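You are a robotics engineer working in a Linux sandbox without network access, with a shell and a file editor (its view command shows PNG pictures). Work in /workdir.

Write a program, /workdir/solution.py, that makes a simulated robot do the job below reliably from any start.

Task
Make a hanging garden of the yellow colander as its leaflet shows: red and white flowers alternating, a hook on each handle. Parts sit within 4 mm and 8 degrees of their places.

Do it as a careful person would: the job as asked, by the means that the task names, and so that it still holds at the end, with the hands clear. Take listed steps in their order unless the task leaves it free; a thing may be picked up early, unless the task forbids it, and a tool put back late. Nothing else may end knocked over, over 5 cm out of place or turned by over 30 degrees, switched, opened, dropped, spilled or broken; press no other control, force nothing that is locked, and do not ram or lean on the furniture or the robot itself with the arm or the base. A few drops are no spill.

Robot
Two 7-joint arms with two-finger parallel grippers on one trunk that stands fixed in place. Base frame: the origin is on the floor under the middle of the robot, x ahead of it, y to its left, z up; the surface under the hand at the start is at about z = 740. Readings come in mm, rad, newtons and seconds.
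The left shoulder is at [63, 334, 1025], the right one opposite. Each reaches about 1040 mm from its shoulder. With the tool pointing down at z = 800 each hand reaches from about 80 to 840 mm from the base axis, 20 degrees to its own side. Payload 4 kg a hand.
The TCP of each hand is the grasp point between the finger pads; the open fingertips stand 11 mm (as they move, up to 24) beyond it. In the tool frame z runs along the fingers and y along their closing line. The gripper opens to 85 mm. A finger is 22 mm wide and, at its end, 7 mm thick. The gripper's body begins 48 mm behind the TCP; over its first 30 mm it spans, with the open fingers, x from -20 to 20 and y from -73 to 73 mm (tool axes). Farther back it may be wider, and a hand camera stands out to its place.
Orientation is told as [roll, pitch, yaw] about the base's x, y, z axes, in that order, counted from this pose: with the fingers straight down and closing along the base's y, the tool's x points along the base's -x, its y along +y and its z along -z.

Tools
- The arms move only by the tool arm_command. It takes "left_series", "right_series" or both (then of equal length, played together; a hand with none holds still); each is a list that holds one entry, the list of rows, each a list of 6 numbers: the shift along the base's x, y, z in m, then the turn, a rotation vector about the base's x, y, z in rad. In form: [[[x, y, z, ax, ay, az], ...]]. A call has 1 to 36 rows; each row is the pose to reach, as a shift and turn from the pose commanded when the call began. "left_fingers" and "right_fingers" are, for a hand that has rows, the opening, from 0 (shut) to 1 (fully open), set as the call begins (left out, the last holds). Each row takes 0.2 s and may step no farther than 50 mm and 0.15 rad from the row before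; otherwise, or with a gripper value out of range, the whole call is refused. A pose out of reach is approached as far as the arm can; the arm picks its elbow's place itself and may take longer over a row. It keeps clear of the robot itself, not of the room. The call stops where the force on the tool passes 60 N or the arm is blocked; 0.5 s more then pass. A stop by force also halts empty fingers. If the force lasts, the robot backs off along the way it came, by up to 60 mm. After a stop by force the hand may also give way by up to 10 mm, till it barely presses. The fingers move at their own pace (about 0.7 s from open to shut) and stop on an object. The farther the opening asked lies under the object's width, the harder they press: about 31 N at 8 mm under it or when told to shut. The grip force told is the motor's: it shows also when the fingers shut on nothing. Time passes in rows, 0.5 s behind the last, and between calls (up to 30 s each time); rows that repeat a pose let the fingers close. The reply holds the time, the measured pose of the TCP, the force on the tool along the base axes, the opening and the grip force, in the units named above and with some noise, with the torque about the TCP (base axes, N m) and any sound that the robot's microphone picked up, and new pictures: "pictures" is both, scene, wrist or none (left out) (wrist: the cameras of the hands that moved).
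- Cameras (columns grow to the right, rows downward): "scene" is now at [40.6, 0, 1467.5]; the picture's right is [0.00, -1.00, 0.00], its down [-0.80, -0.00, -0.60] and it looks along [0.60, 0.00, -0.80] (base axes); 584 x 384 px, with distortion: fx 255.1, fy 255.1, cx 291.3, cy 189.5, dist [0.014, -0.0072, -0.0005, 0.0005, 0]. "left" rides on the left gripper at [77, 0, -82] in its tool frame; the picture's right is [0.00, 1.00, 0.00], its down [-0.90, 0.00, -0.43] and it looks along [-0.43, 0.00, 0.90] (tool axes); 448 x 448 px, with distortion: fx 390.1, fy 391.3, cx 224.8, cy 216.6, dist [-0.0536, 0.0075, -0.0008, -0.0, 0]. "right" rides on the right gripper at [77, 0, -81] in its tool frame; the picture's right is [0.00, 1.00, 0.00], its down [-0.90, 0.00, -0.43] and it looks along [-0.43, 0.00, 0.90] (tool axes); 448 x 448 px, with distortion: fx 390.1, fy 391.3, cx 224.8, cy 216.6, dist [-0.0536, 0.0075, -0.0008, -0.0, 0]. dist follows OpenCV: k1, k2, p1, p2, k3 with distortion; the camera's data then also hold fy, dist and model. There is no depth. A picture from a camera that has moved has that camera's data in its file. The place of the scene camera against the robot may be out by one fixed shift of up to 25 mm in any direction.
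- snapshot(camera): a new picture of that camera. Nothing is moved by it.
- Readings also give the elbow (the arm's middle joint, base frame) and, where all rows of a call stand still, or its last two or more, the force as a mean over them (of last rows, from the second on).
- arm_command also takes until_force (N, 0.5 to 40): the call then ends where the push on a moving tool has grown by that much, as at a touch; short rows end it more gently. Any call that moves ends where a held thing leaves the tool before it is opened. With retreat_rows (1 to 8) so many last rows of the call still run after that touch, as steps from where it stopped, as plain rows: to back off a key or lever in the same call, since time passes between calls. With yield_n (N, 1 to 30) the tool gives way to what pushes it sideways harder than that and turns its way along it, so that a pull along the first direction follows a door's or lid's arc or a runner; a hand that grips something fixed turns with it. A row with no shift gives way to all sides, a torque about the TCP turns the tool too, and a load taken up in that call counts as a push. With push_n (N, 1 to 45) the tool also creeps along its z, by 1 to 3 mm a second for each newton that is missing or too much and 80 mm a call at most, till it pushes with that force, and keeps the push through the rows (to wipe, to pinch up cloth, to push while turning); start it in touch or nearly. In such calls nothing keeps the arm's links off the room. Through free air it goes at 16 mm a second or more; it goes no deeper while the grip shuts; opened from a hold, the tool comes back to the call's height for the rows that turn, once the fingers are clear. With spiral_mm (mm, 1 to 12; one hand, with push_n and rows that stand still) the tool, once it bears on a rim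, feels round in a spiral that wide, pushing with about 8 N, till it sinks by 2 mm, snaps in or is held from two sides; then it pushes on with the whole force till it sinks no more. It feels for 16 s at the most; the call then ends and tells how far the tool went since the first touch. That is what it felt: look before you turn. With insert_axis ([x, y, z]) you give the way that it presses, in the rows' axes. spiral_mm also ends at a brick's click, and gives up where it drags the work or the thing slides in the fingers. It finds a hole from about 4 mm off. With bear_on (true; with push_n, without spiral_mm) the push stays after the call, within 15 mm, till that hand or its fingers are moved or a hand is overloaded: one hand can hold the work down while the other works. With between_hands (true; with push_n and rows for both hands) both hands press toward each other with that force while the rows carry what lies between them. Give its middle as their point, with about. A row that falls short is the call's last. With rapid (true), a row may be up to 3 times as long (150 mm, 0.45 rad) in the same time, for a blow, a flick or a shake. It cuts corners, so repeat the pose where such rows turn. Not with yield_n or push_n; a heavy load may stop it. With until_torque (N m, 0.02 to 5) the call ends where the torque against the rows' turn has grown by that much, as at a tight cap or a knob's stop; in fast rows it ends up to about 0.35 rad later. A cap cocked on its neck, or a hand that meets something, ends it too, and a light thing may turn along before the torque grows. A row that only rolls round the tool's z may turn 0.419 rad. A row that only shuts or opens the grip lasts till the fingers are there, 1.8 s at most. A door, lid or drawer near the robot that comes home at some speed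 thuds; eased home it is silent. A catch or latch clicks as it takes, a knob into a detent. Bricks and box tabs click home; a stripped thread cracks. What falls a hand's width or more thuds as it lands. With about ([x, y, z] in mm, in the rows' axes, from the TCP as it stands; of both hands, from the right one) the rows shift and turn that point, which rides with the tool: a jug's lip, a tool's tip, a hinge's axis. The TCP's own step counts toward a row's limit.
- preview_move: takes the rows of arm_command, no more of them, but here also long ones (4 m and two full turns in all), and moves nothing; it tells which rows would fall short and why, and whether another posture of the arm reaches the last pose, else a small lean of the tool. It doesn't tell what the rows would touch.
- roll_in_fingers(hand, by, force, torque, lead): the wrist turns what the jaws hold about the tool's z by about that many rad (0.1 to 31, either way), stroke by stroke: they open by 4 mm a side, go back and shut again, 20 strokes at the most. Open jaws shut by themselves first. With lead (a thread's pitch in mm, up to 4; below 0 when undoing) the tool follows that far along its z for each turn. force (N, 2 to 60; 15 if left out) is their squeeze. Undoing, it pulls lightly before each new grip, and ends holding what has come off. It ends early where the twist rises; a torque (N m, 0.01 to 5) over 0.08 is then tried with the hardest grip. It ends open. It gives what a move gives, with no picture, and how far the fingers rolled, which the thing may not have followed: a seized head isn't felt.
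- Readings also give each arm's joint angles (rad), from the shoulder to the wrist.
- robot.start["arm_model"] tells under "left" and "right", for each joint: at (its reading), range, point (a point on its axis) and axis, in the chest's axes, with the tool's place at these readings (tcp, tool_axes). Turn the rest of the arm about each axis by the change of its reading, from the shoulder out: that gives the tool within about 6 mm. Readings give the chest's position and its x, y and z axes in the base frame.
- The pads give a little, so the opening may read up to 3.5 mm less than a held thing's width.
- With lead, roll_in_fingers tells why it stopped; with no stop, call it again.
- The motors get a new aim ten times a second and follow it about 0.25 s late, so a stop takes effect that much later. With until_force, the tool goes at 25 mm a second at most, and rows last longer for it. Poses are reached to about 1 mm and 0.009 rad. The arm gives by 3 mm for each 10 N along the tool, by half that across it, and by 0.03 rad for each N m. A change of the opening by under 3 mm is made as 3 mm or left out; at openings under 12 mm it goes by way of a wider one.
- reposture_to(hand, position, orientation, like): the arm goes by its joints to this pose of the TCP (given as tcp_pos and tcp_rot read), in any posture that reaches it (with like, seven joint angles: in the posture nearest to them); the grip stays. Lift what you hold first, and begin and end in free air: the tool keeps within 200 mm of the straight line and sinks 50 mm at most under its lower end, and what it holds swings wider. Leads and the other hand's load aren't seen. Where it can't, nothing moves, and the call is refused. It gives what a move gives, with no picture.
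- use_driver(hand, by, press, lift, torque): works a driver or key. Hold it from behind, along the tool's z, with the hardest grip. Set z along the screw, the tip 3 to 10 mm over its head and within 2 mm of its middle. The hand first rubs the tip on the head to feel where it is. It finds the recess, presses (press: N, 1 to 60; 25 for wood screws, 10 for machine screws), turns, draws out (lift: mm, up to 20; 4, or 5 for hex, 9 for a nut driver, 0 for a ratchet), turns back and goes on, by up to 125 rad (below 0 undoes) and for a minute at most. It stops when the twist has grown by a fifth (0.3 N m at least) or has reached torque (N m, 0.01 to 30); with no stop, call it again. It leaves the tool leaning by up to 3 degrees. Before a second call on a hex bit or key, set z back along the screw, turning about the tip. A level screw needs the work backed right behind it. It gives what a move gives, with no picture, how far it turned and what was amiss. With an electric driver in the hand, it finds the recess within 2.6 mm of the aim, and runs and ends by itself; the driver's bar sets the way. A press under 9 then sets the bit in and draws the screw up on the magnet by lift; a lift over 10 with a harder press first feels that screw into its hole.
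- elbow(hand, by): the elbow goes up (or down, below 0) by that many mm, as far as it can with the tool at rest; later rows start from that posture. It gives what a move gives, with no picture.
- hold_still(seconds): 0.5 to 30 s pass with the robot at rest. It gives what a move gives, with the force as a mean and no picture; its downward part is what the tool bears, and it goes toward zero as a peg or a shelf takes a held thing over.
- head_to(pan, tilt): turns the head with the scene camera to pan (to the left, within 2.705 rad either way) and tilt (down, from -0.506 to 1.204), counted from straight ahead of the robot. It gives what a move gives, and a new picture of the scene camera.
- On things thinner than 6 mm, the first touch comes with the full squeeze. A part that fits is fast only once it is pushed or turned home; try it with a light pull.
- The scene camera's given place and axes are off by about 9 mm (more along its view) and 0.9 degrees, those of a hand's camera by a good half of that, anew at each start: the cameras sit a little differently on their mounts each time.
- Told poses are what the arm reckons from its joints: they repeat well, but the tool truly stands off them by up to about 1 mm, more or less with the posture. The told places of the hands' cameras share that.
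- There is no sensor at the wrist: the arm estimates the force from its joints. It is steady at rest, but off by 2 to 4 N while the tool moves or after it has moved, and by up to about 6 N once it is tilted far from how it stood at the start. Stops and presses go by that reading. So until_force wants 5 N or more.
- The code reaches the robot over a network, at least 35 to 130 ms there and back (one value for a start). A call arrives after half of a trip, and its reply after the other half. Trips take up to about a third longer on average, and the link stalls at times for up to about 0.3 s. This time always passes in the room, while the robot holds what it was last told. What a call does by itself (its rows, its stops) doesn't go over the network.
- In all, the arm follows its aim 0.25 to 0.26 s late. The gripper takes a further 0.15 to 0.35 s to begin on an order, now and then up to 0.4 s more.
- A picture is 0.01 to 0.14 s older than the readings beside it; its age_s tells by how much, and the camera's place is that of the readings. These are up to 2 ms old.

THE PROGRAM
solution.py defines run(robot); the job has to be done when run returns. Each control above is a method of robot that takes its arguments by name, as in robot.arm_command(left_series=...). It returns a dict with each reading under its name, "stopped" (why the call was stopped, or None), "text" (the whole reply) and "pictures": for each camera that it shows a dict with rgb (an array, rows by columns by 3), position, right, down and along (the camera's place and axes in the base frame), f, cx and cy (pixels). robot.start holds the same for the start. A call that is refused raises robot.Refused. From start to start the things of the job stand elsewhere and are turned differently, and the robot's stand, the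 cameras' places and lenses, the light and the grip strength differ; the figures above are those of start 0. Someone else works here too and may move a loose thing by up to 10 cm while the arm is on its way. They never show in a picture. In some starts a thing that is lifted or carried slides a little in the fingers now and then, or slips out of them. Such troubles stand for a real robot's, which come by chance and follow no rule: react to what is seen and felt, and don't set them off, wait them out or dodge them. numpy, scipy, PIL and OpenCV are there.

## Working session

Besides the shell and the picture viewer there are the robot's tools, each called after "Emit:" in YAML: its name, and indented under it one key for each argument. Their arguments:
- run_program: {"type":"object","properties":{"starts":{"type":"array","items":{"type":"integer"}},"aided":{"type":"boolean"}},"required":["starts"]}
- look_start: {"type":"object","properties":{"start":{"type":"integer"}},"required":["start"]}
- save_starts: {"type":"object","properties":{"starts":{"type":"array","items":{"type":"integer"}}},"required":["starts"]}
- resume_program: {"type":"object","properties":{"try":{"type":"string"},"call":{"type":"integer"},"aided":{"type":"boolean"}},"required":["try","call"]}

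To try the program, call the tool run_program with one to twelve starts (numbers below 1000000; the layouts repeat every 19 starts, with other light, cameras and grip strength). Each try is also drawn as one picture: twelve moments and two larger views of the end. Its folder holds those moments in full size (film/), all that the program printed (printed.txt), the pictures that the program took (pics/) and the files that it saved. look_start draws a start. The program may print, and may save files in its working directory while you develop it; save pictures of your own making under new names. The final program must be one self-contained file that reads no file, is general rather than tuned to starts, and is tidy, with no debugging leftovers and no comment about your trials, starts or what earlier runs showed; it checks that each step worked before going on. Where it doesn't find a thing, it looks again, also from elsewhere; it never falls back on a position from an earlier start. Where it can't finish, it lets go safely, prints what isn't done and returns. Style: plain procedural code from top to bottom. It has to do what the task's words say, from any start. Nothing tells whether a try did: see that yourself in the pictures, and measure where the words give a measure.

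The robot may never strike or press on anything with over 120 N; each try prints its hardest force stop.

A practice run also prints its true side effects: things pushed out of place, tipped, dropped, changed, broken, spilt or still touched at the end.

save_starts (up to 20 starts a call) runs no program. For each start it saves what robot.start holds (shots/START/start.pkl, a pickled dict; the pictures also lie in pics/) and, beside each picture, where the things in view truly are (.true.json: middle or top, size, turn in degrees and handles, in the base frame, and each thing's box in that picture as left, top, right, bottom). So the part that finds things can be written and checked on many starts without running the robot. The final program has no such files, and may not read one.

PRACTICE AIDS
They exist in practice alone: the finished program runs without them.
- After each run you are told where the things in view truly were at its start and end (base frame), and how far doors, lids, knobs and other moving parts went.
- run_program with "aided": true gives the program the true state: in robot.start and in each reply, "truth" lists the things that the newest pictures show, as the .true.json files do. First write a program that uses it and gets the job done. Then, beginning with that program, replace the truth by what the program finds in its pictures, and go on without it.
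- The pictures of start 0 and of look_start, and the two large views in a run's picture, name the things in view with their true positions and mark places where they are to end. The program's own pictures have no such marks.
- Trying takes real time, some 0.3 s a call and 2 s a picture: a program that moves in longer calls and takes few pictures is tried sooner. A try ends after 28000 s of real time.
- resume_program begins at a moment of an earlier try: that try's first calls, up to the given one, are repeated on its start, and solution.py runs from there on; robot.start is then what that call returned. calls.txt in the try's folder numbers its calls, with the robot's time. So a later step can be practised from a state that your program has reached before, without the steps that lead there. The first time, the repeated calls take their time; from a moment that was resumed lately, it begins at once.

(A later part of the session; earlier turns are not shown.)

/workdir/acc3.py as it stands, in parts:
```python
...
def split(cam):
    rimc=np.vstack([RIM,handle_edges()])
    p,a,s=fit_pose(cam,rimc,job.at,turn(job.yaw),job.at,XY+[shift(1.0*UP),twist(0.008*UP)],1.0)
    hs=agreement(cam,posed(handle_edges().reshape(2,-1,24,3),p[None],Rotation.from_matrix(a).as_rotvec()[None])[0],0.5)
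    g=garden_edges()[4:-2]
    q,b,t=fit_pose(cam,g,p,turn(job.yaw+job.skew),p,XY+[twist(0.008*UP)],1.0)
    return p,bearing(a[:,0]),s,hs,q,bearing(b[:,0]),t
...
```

View /tmp/b.png

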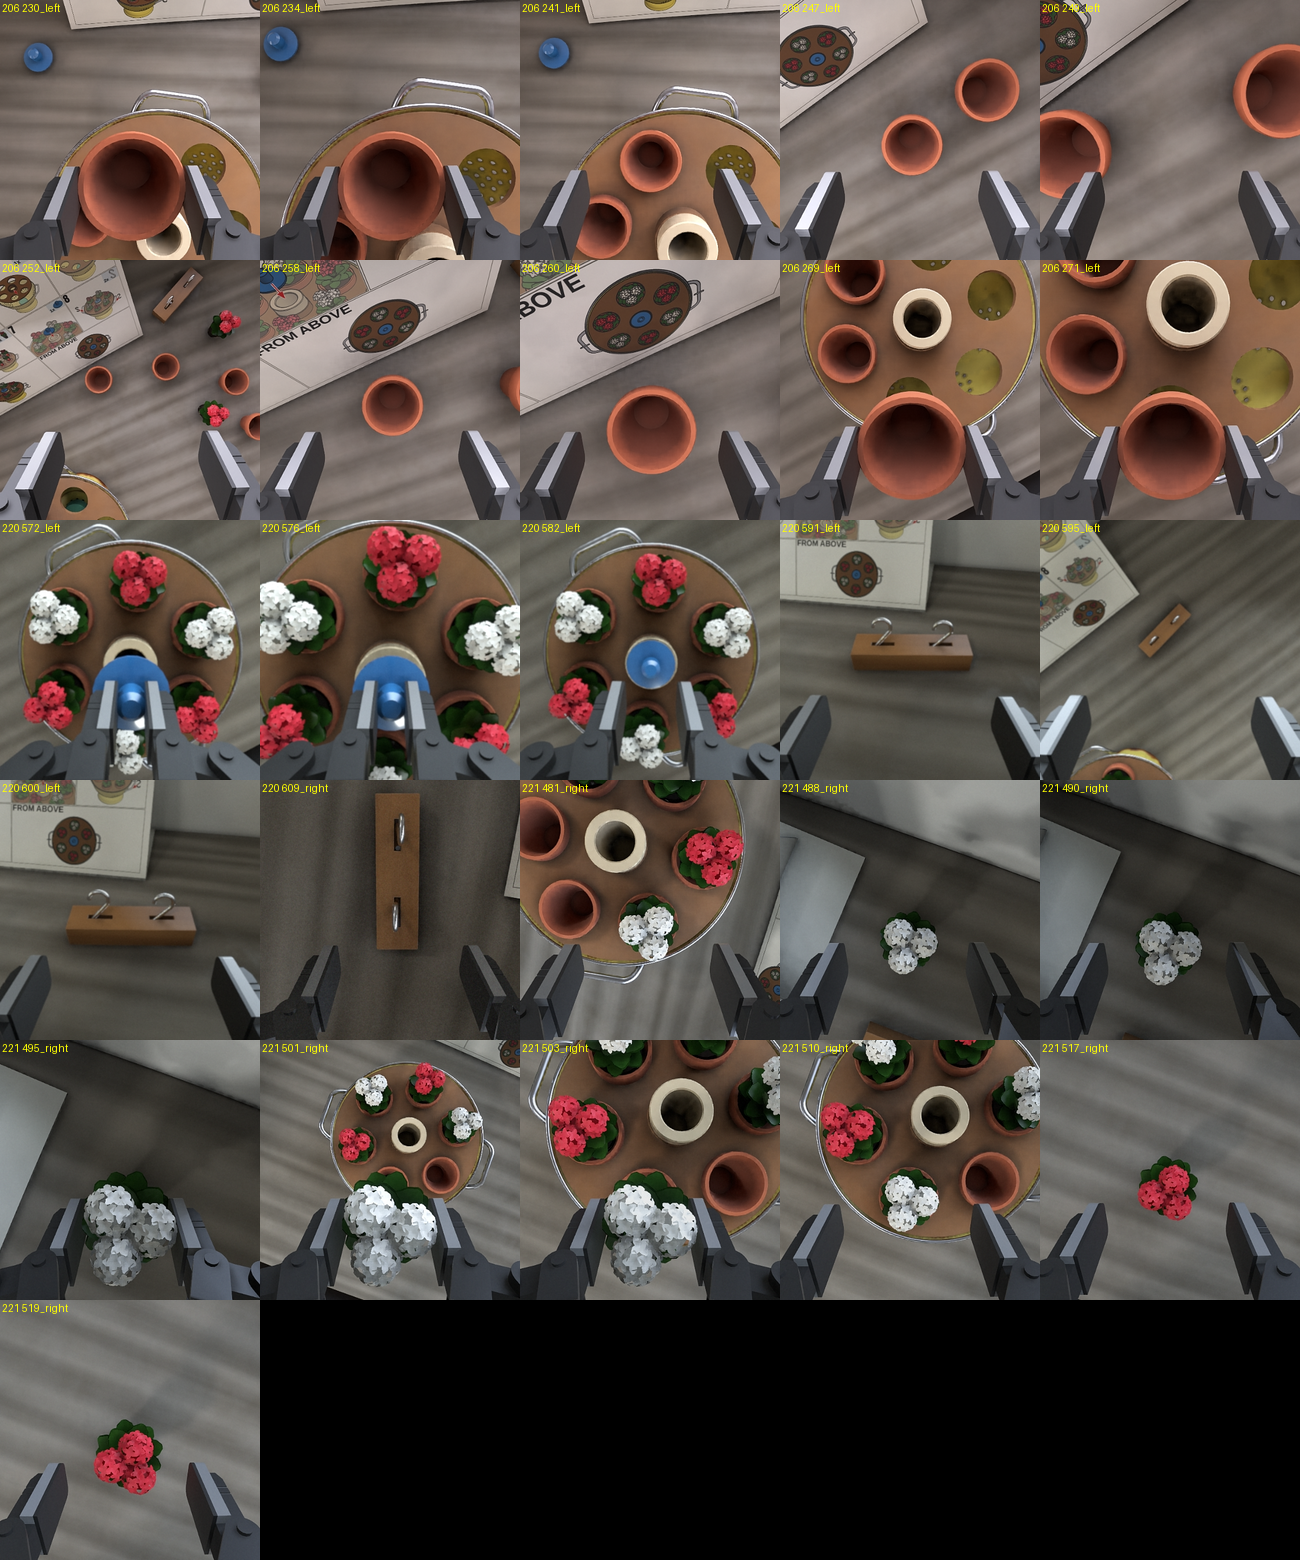

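View /tmp/c.png

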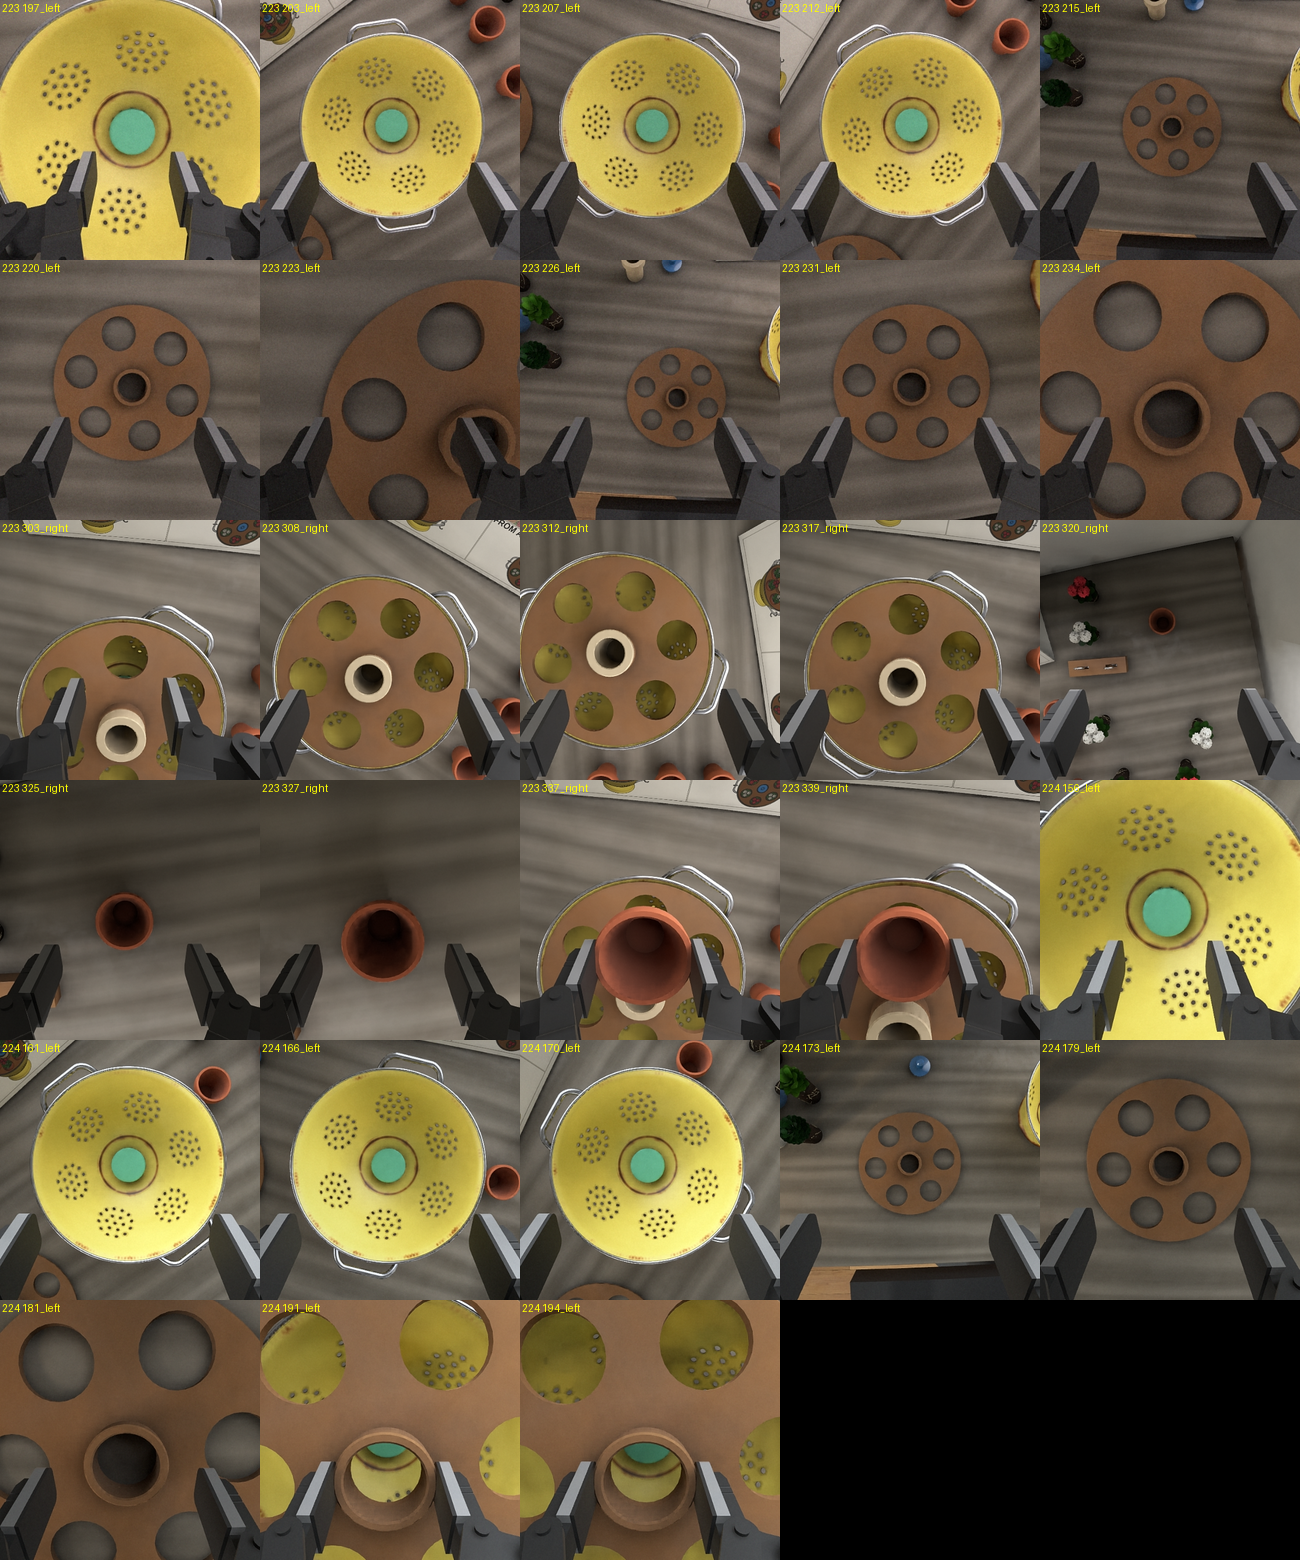

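View /tmp/d.png

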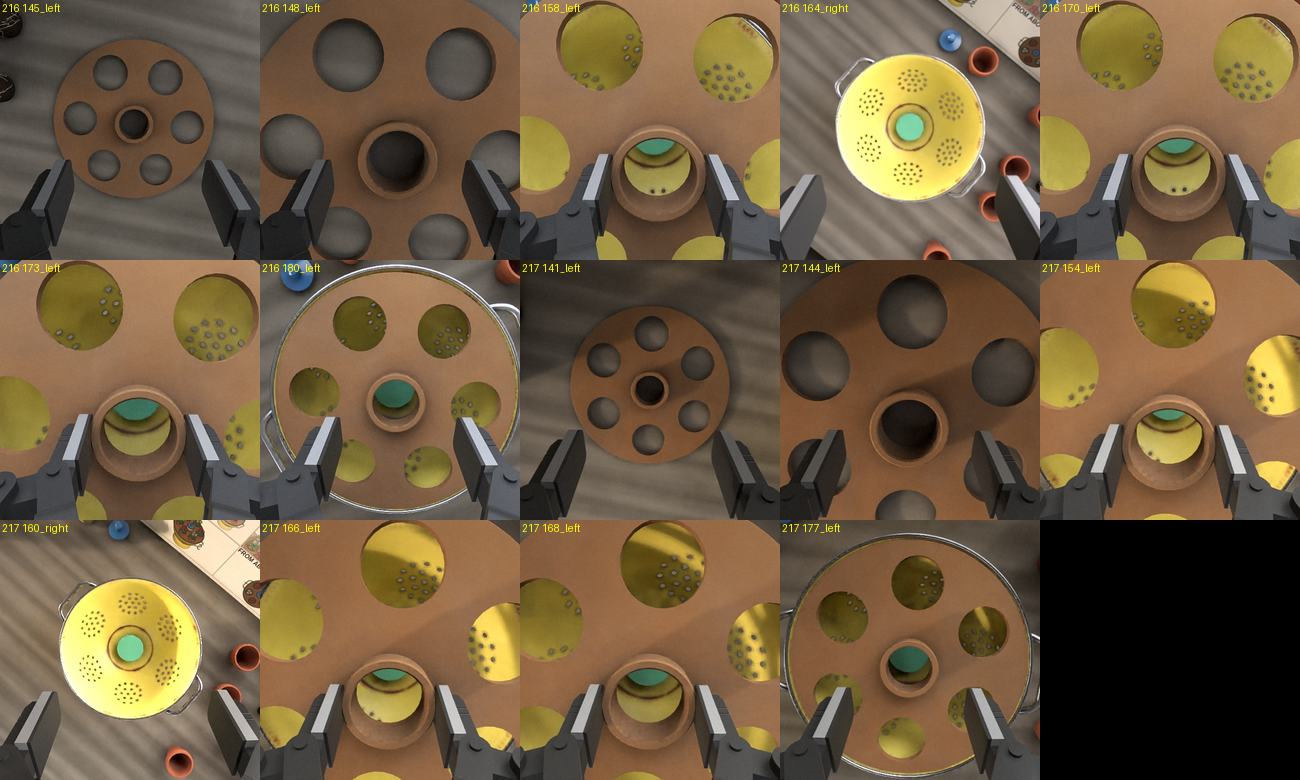

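```bash
cd /workdir && cat > /tmp/all.py <<'E'
import glob,os,sys
from PIL import Image, ImageDraw
W=112;N=14
r=sys.argv[2]
ps=sorted(glob.glob('runs/%s/pics/*.png'%r), key=lambda p:int(os.path.basename(p).split('_')[0]))
ps=[p for p in ps if 'scene' not in p][18:]
M=Image.new('RGB',(N*W,((len(ps)+N-1)//N)*W))
for i,p in enumerate(ps):
    im=Image.open(p).convert('RGB').resize((W,W),Image.LANCZOS); ImageDraw.Draw(im).text((2,2),os.path.basename(p)[:5],fill=(255,255,0)); M.paste(im,((i%N)*W,(i//N)*W))
M.save(sys.argv[1])
E
python /tmp/all.py /tmp/e.png 099_start224; python /tmp/all.py /tmp/f.png 099_start225; python /tmp/all.py /tmp/g.png 099_start206; for s in 206 219 224 225; do echo $s; awk '{print $4}' runs/099_start$s/calls.txt | sort | uniq -c | tr '\n' ' '; echo; done
```

```text
206
    440 arm_command       2 head_to     213 reposture_to     136 snapshot 
219
    396 arm_command       2 head_to     144 reposture_to     127 snapshot 
224
    469 arm_command       2 head_to     249 reposture_to     142 snapshot 
225
    443 arm_command       2 head_to     211 reposture_to     133 snapshot 
```

View /tmp/e.png

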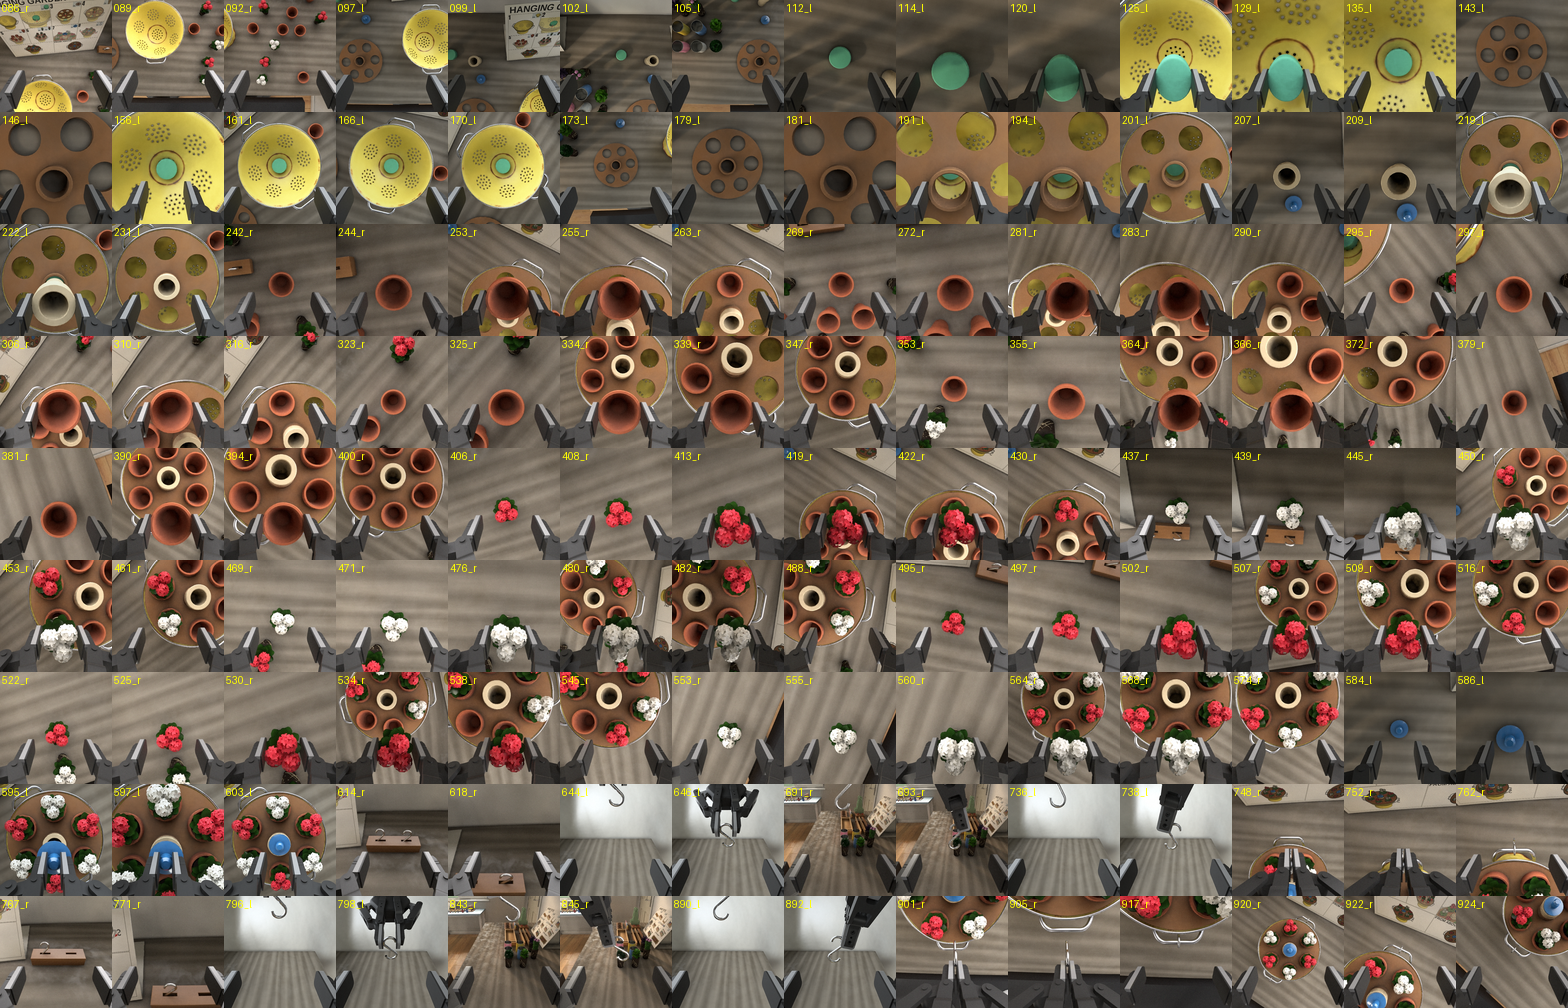

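View /tmp/f.png

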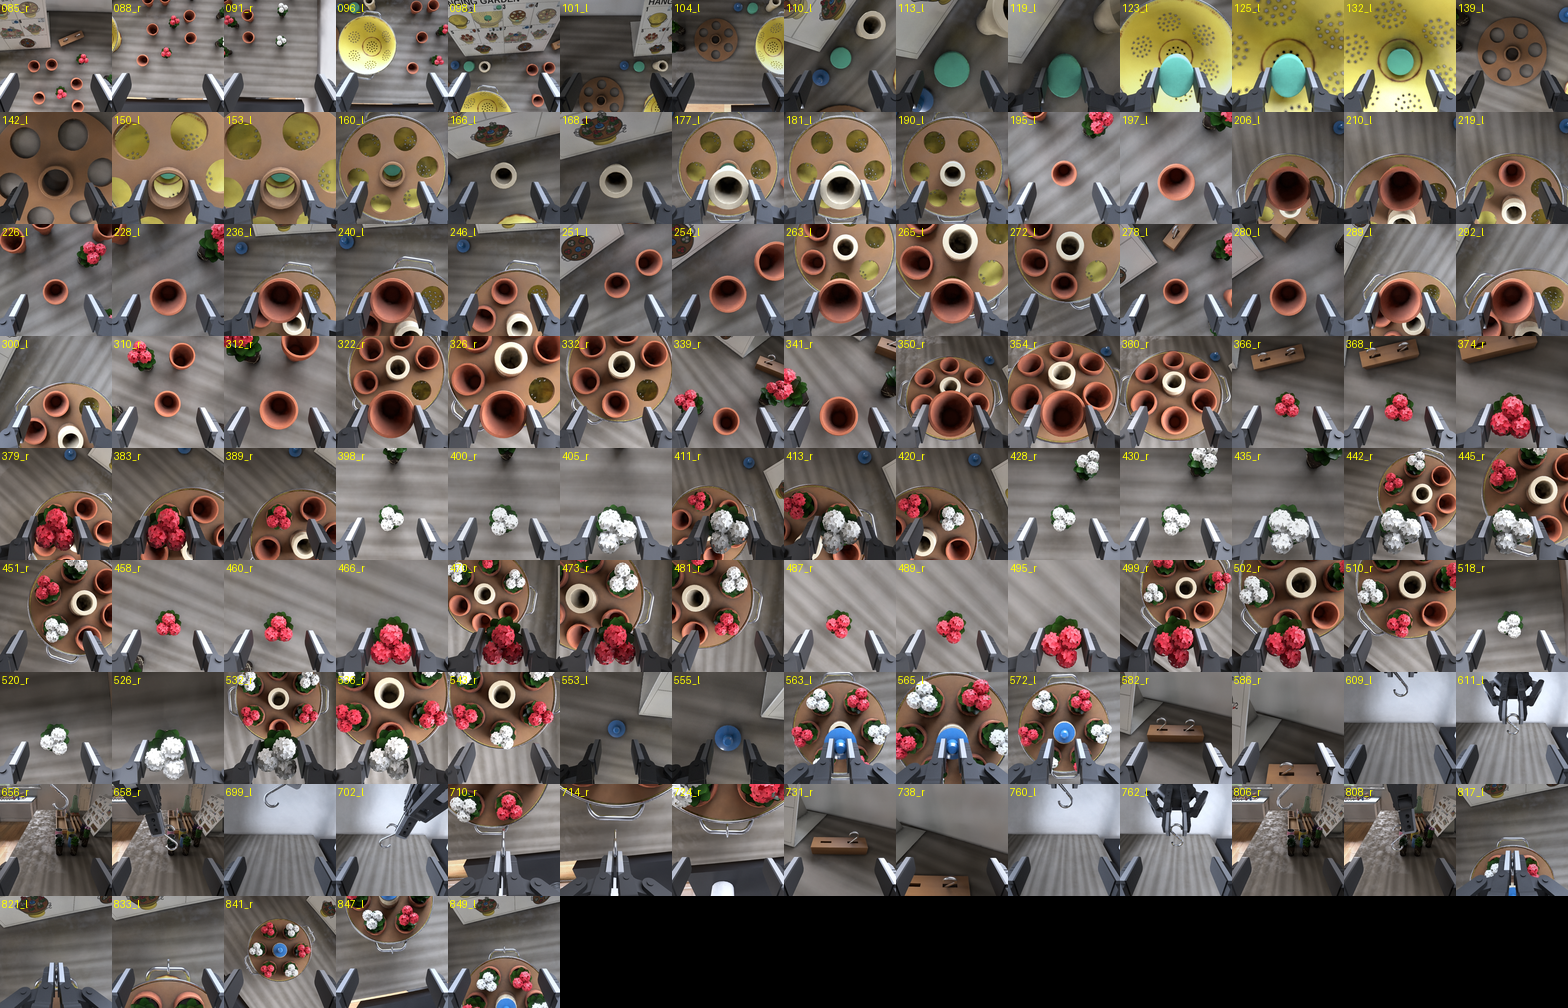

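View /tmp/g.png

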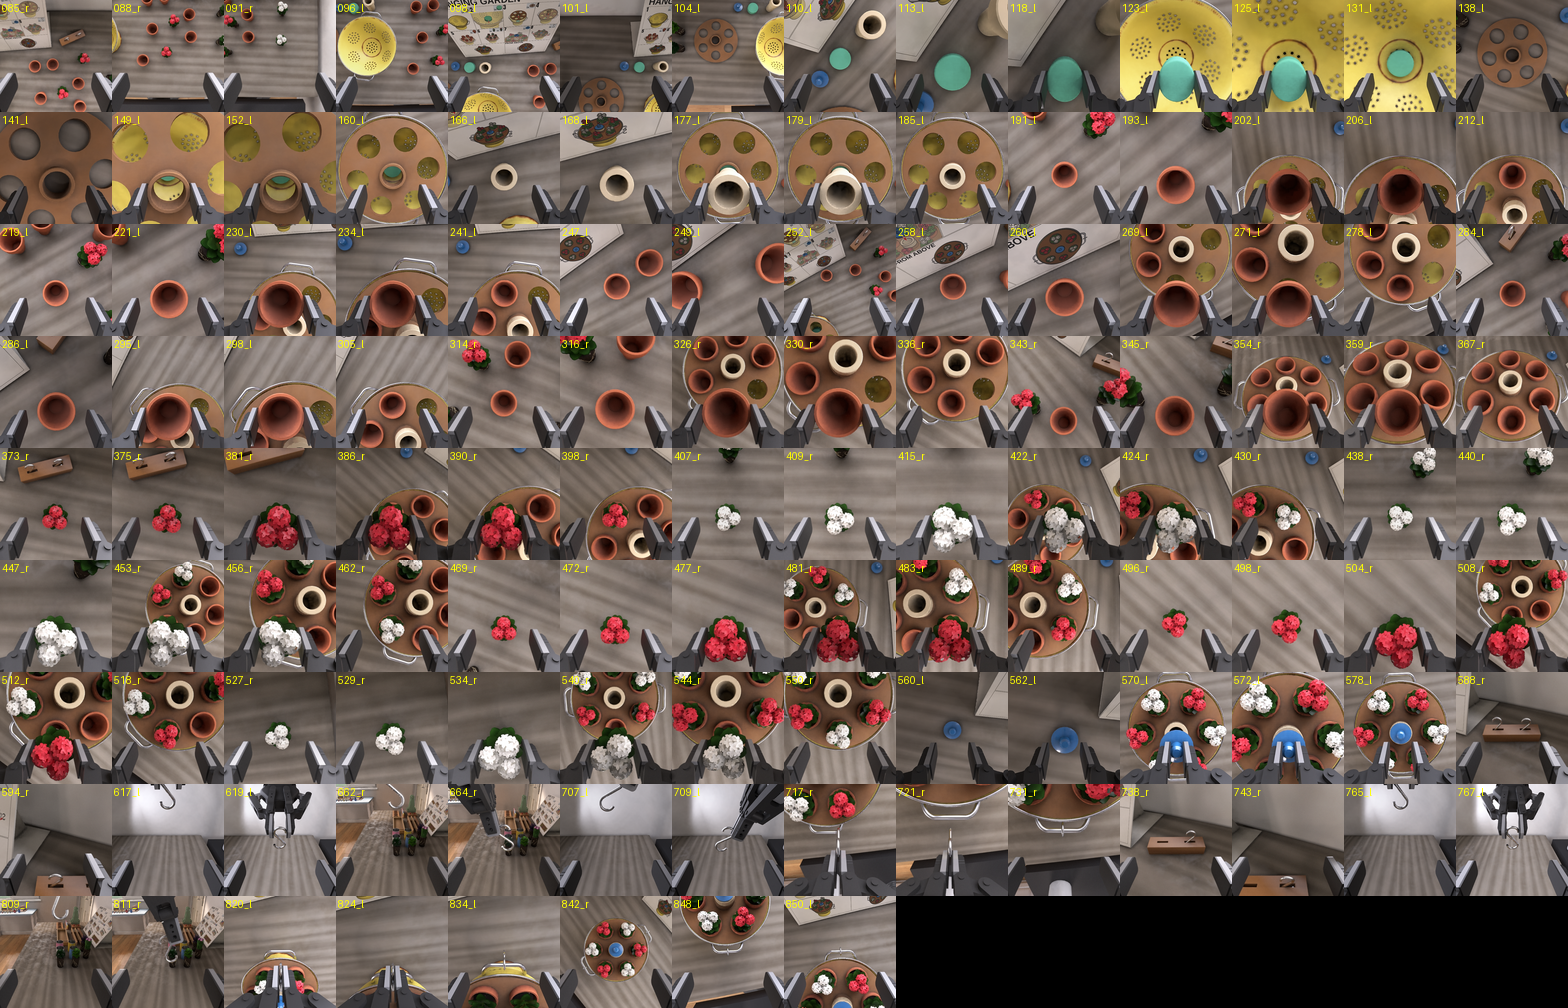

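```bash
cd /workdir && python /tmp/all.py /tmp/e.png 099_start223; cat > /tmp/seq.py <<'E'
import glob,os,sys
from PIL import Image, ImageDraw
W=64;N=25;rows=[]
for r in sys.argv[2:]:
    ps=sorted(glob.glob('runs/%s/pics/*.png'%r), key=lambda p:int(os.path.basename(p).split('_')[0]))
    ps=[p for p in ps if 'scene' not in p][24:]
    rows+=[(r,ps[i:i+N]) for i in range(0,len(ps),N)]
M=Image.new('RGB',(N*W,len(rows)*W))
for j,(r,l) in enumerate(rows):
    for i,p in enumerate(l):
        im=Image.open(p).convert('RGB').resize((W,W),Image.LANCZOS)
        if i==0: ImageDraw.Draw(im).text((2,2),r[-3:],fill=(255,255,0))
        M.paste(im,(i*W,j*W))
M.save(sys.argv[1])
E
python /tmp/seq.py /tmp/f.png 099_start216 099_start217 099_start218 099_start219; python /tmp/seq.py /tmp/g.png 099_start220 099_start221 099_start222 099_start226
```

```text
(no output)
```

View /tmp/e.png

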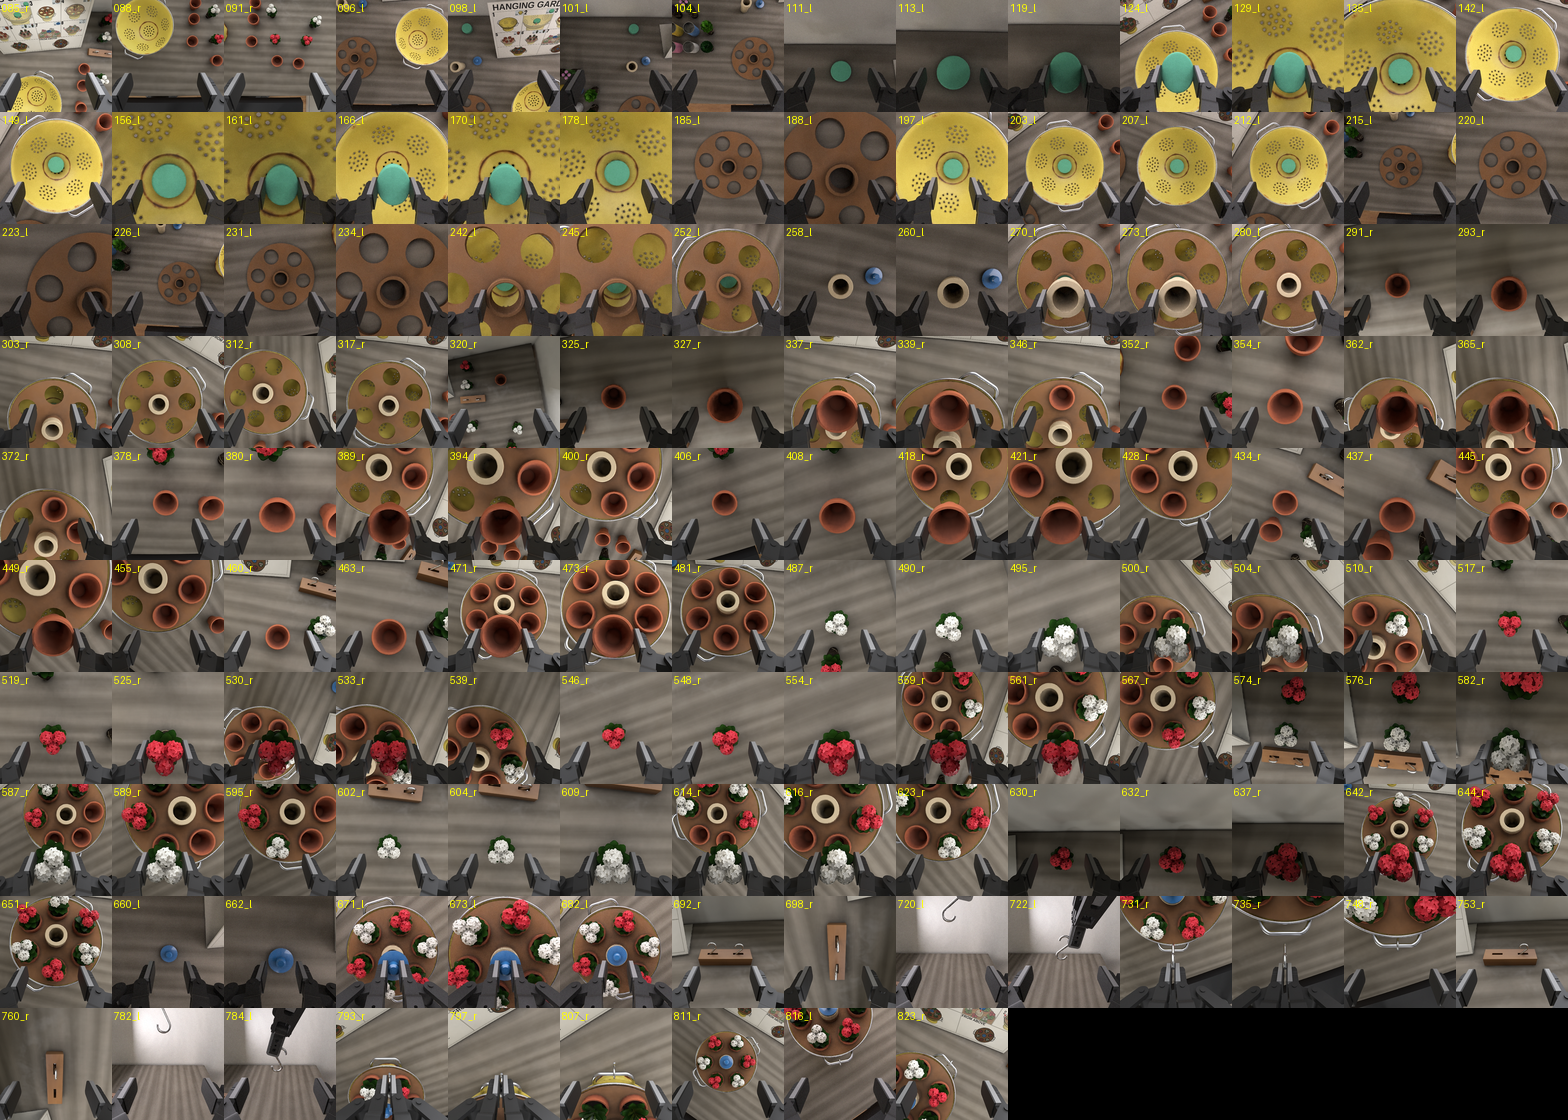

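View /tmp/f.png

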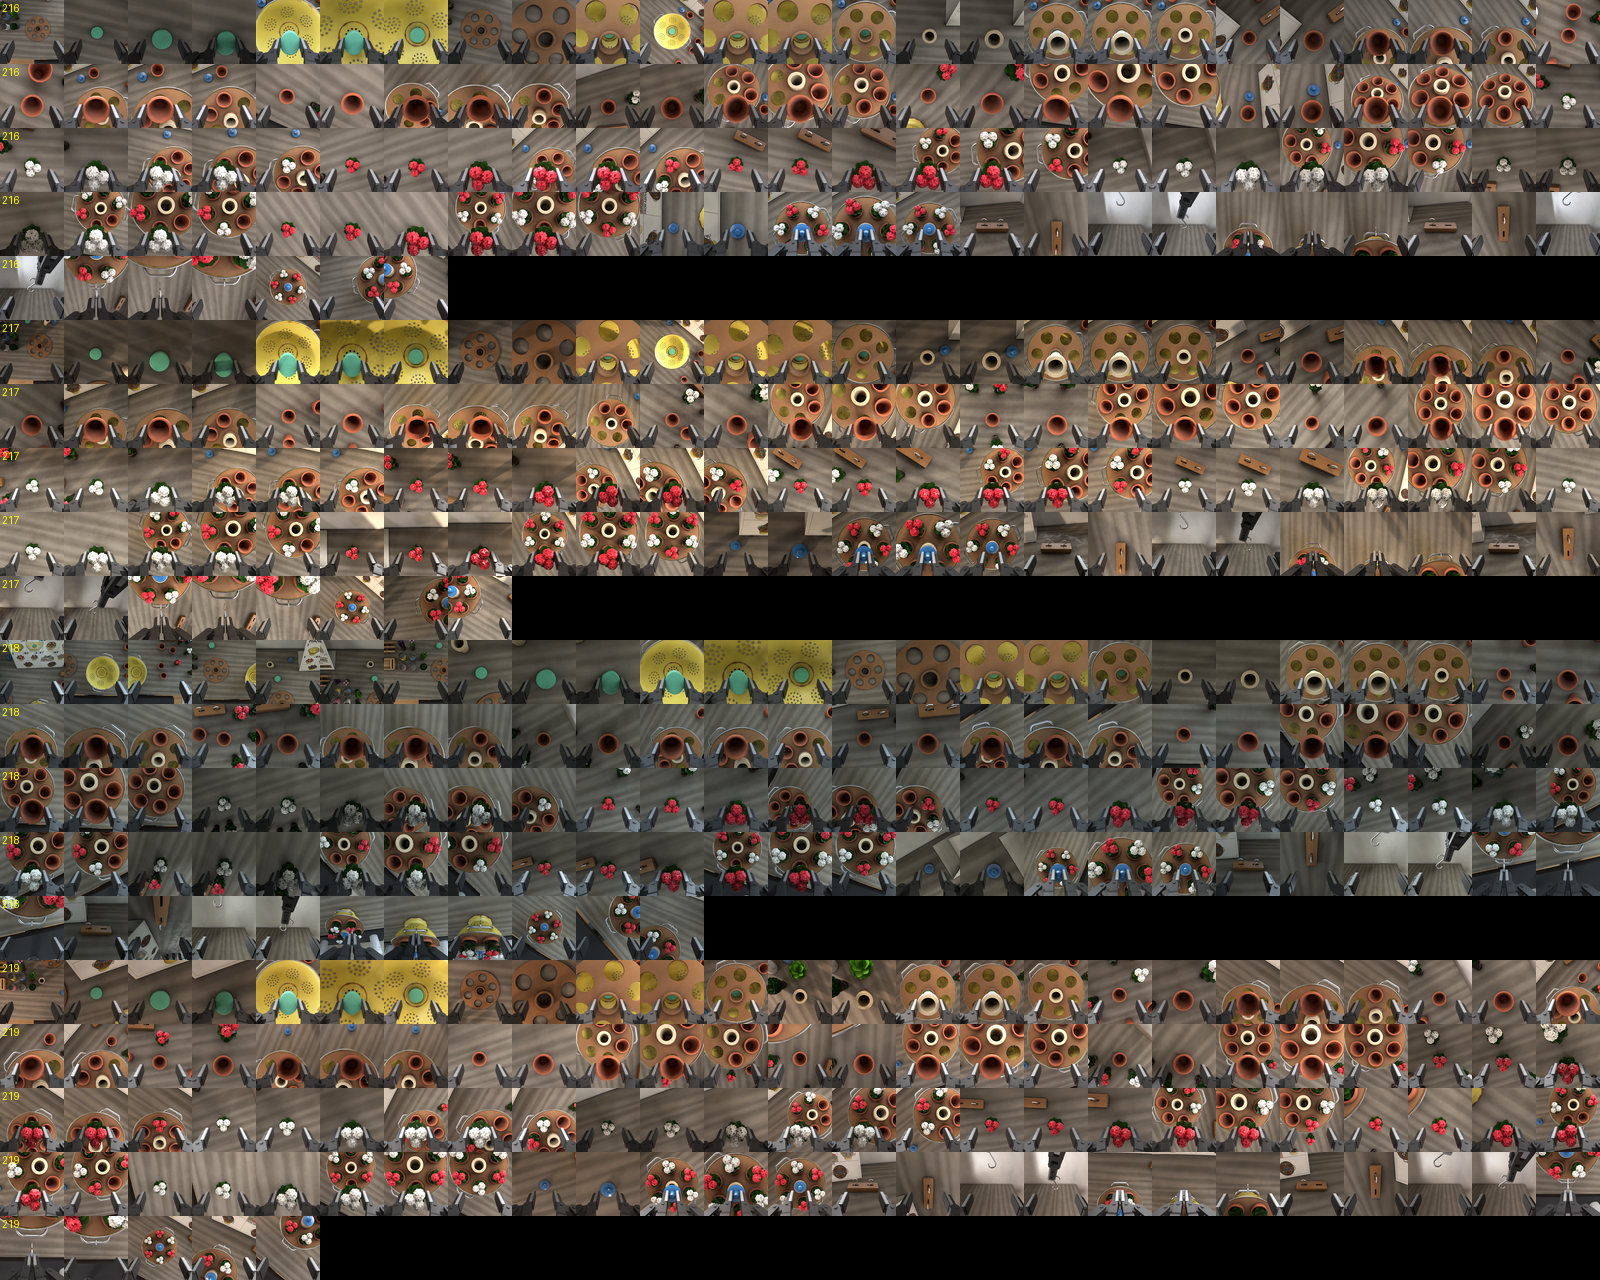

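View /tmp/g.png

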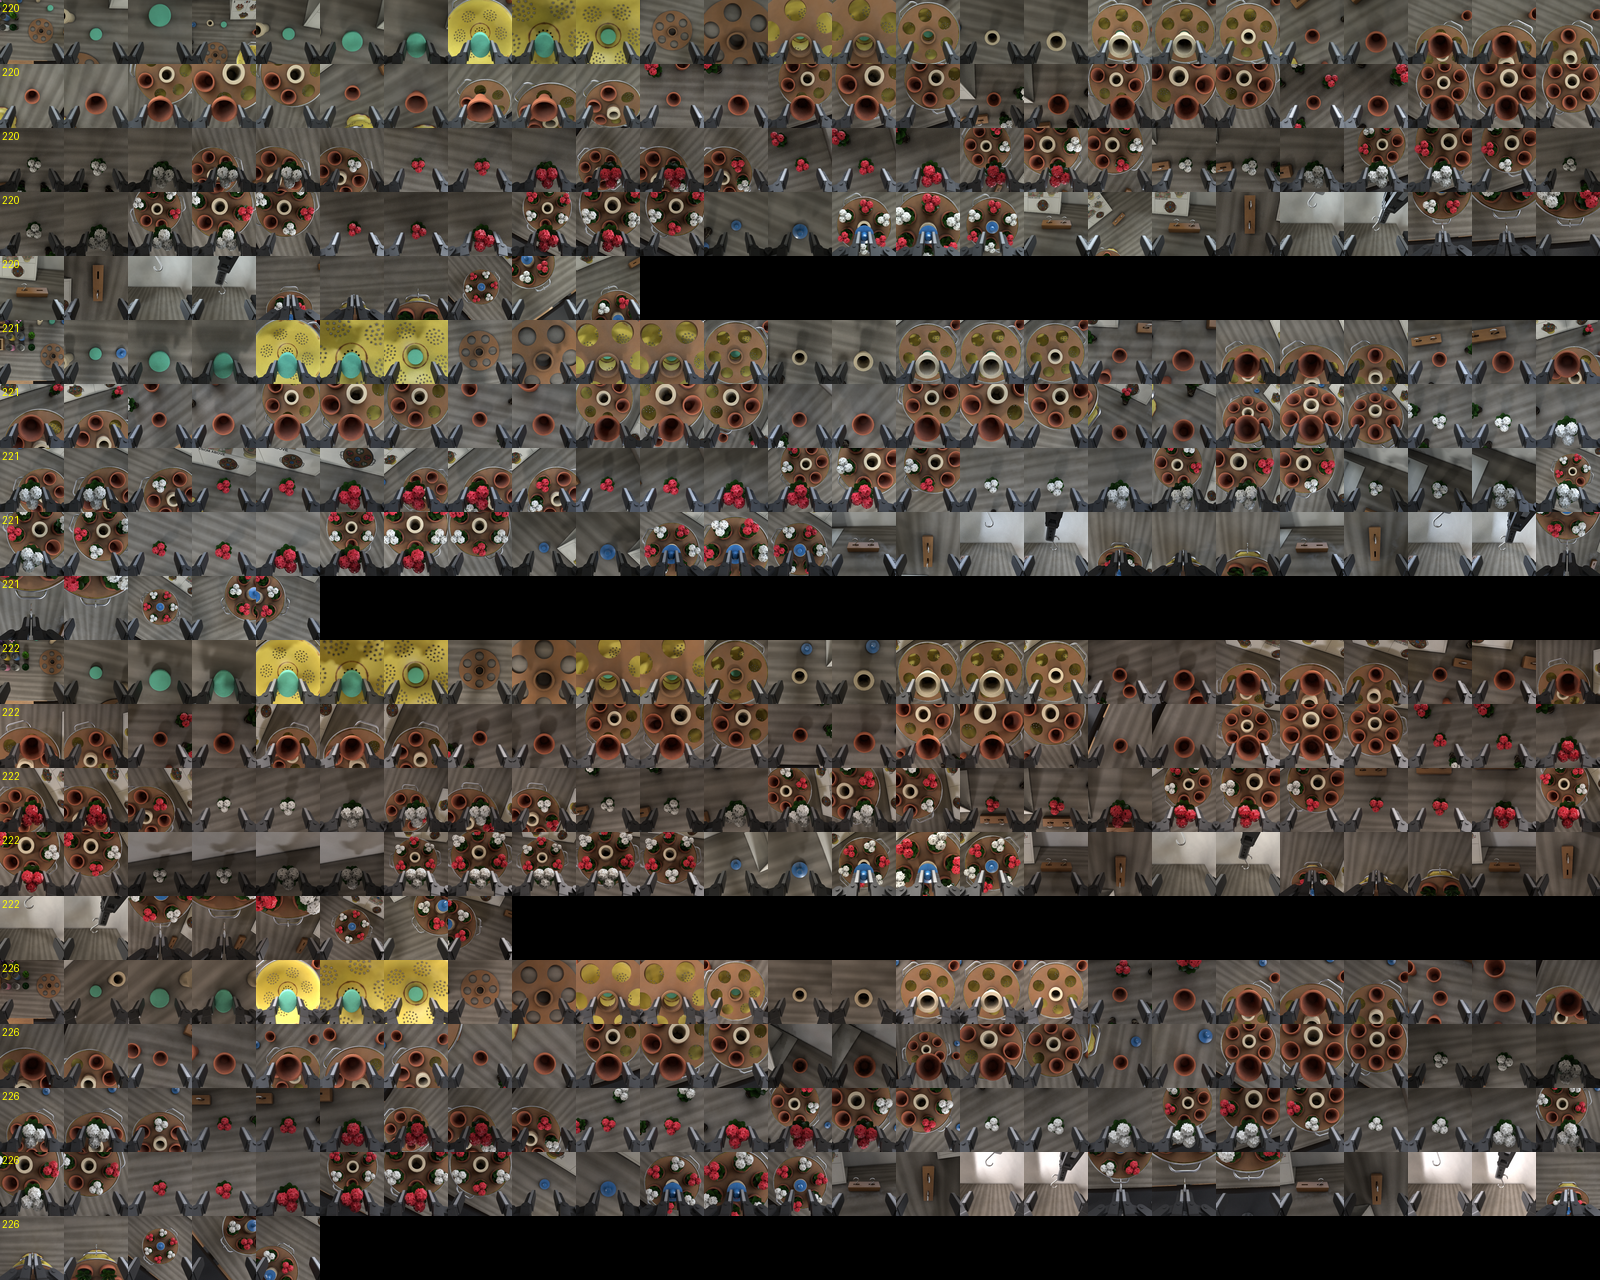

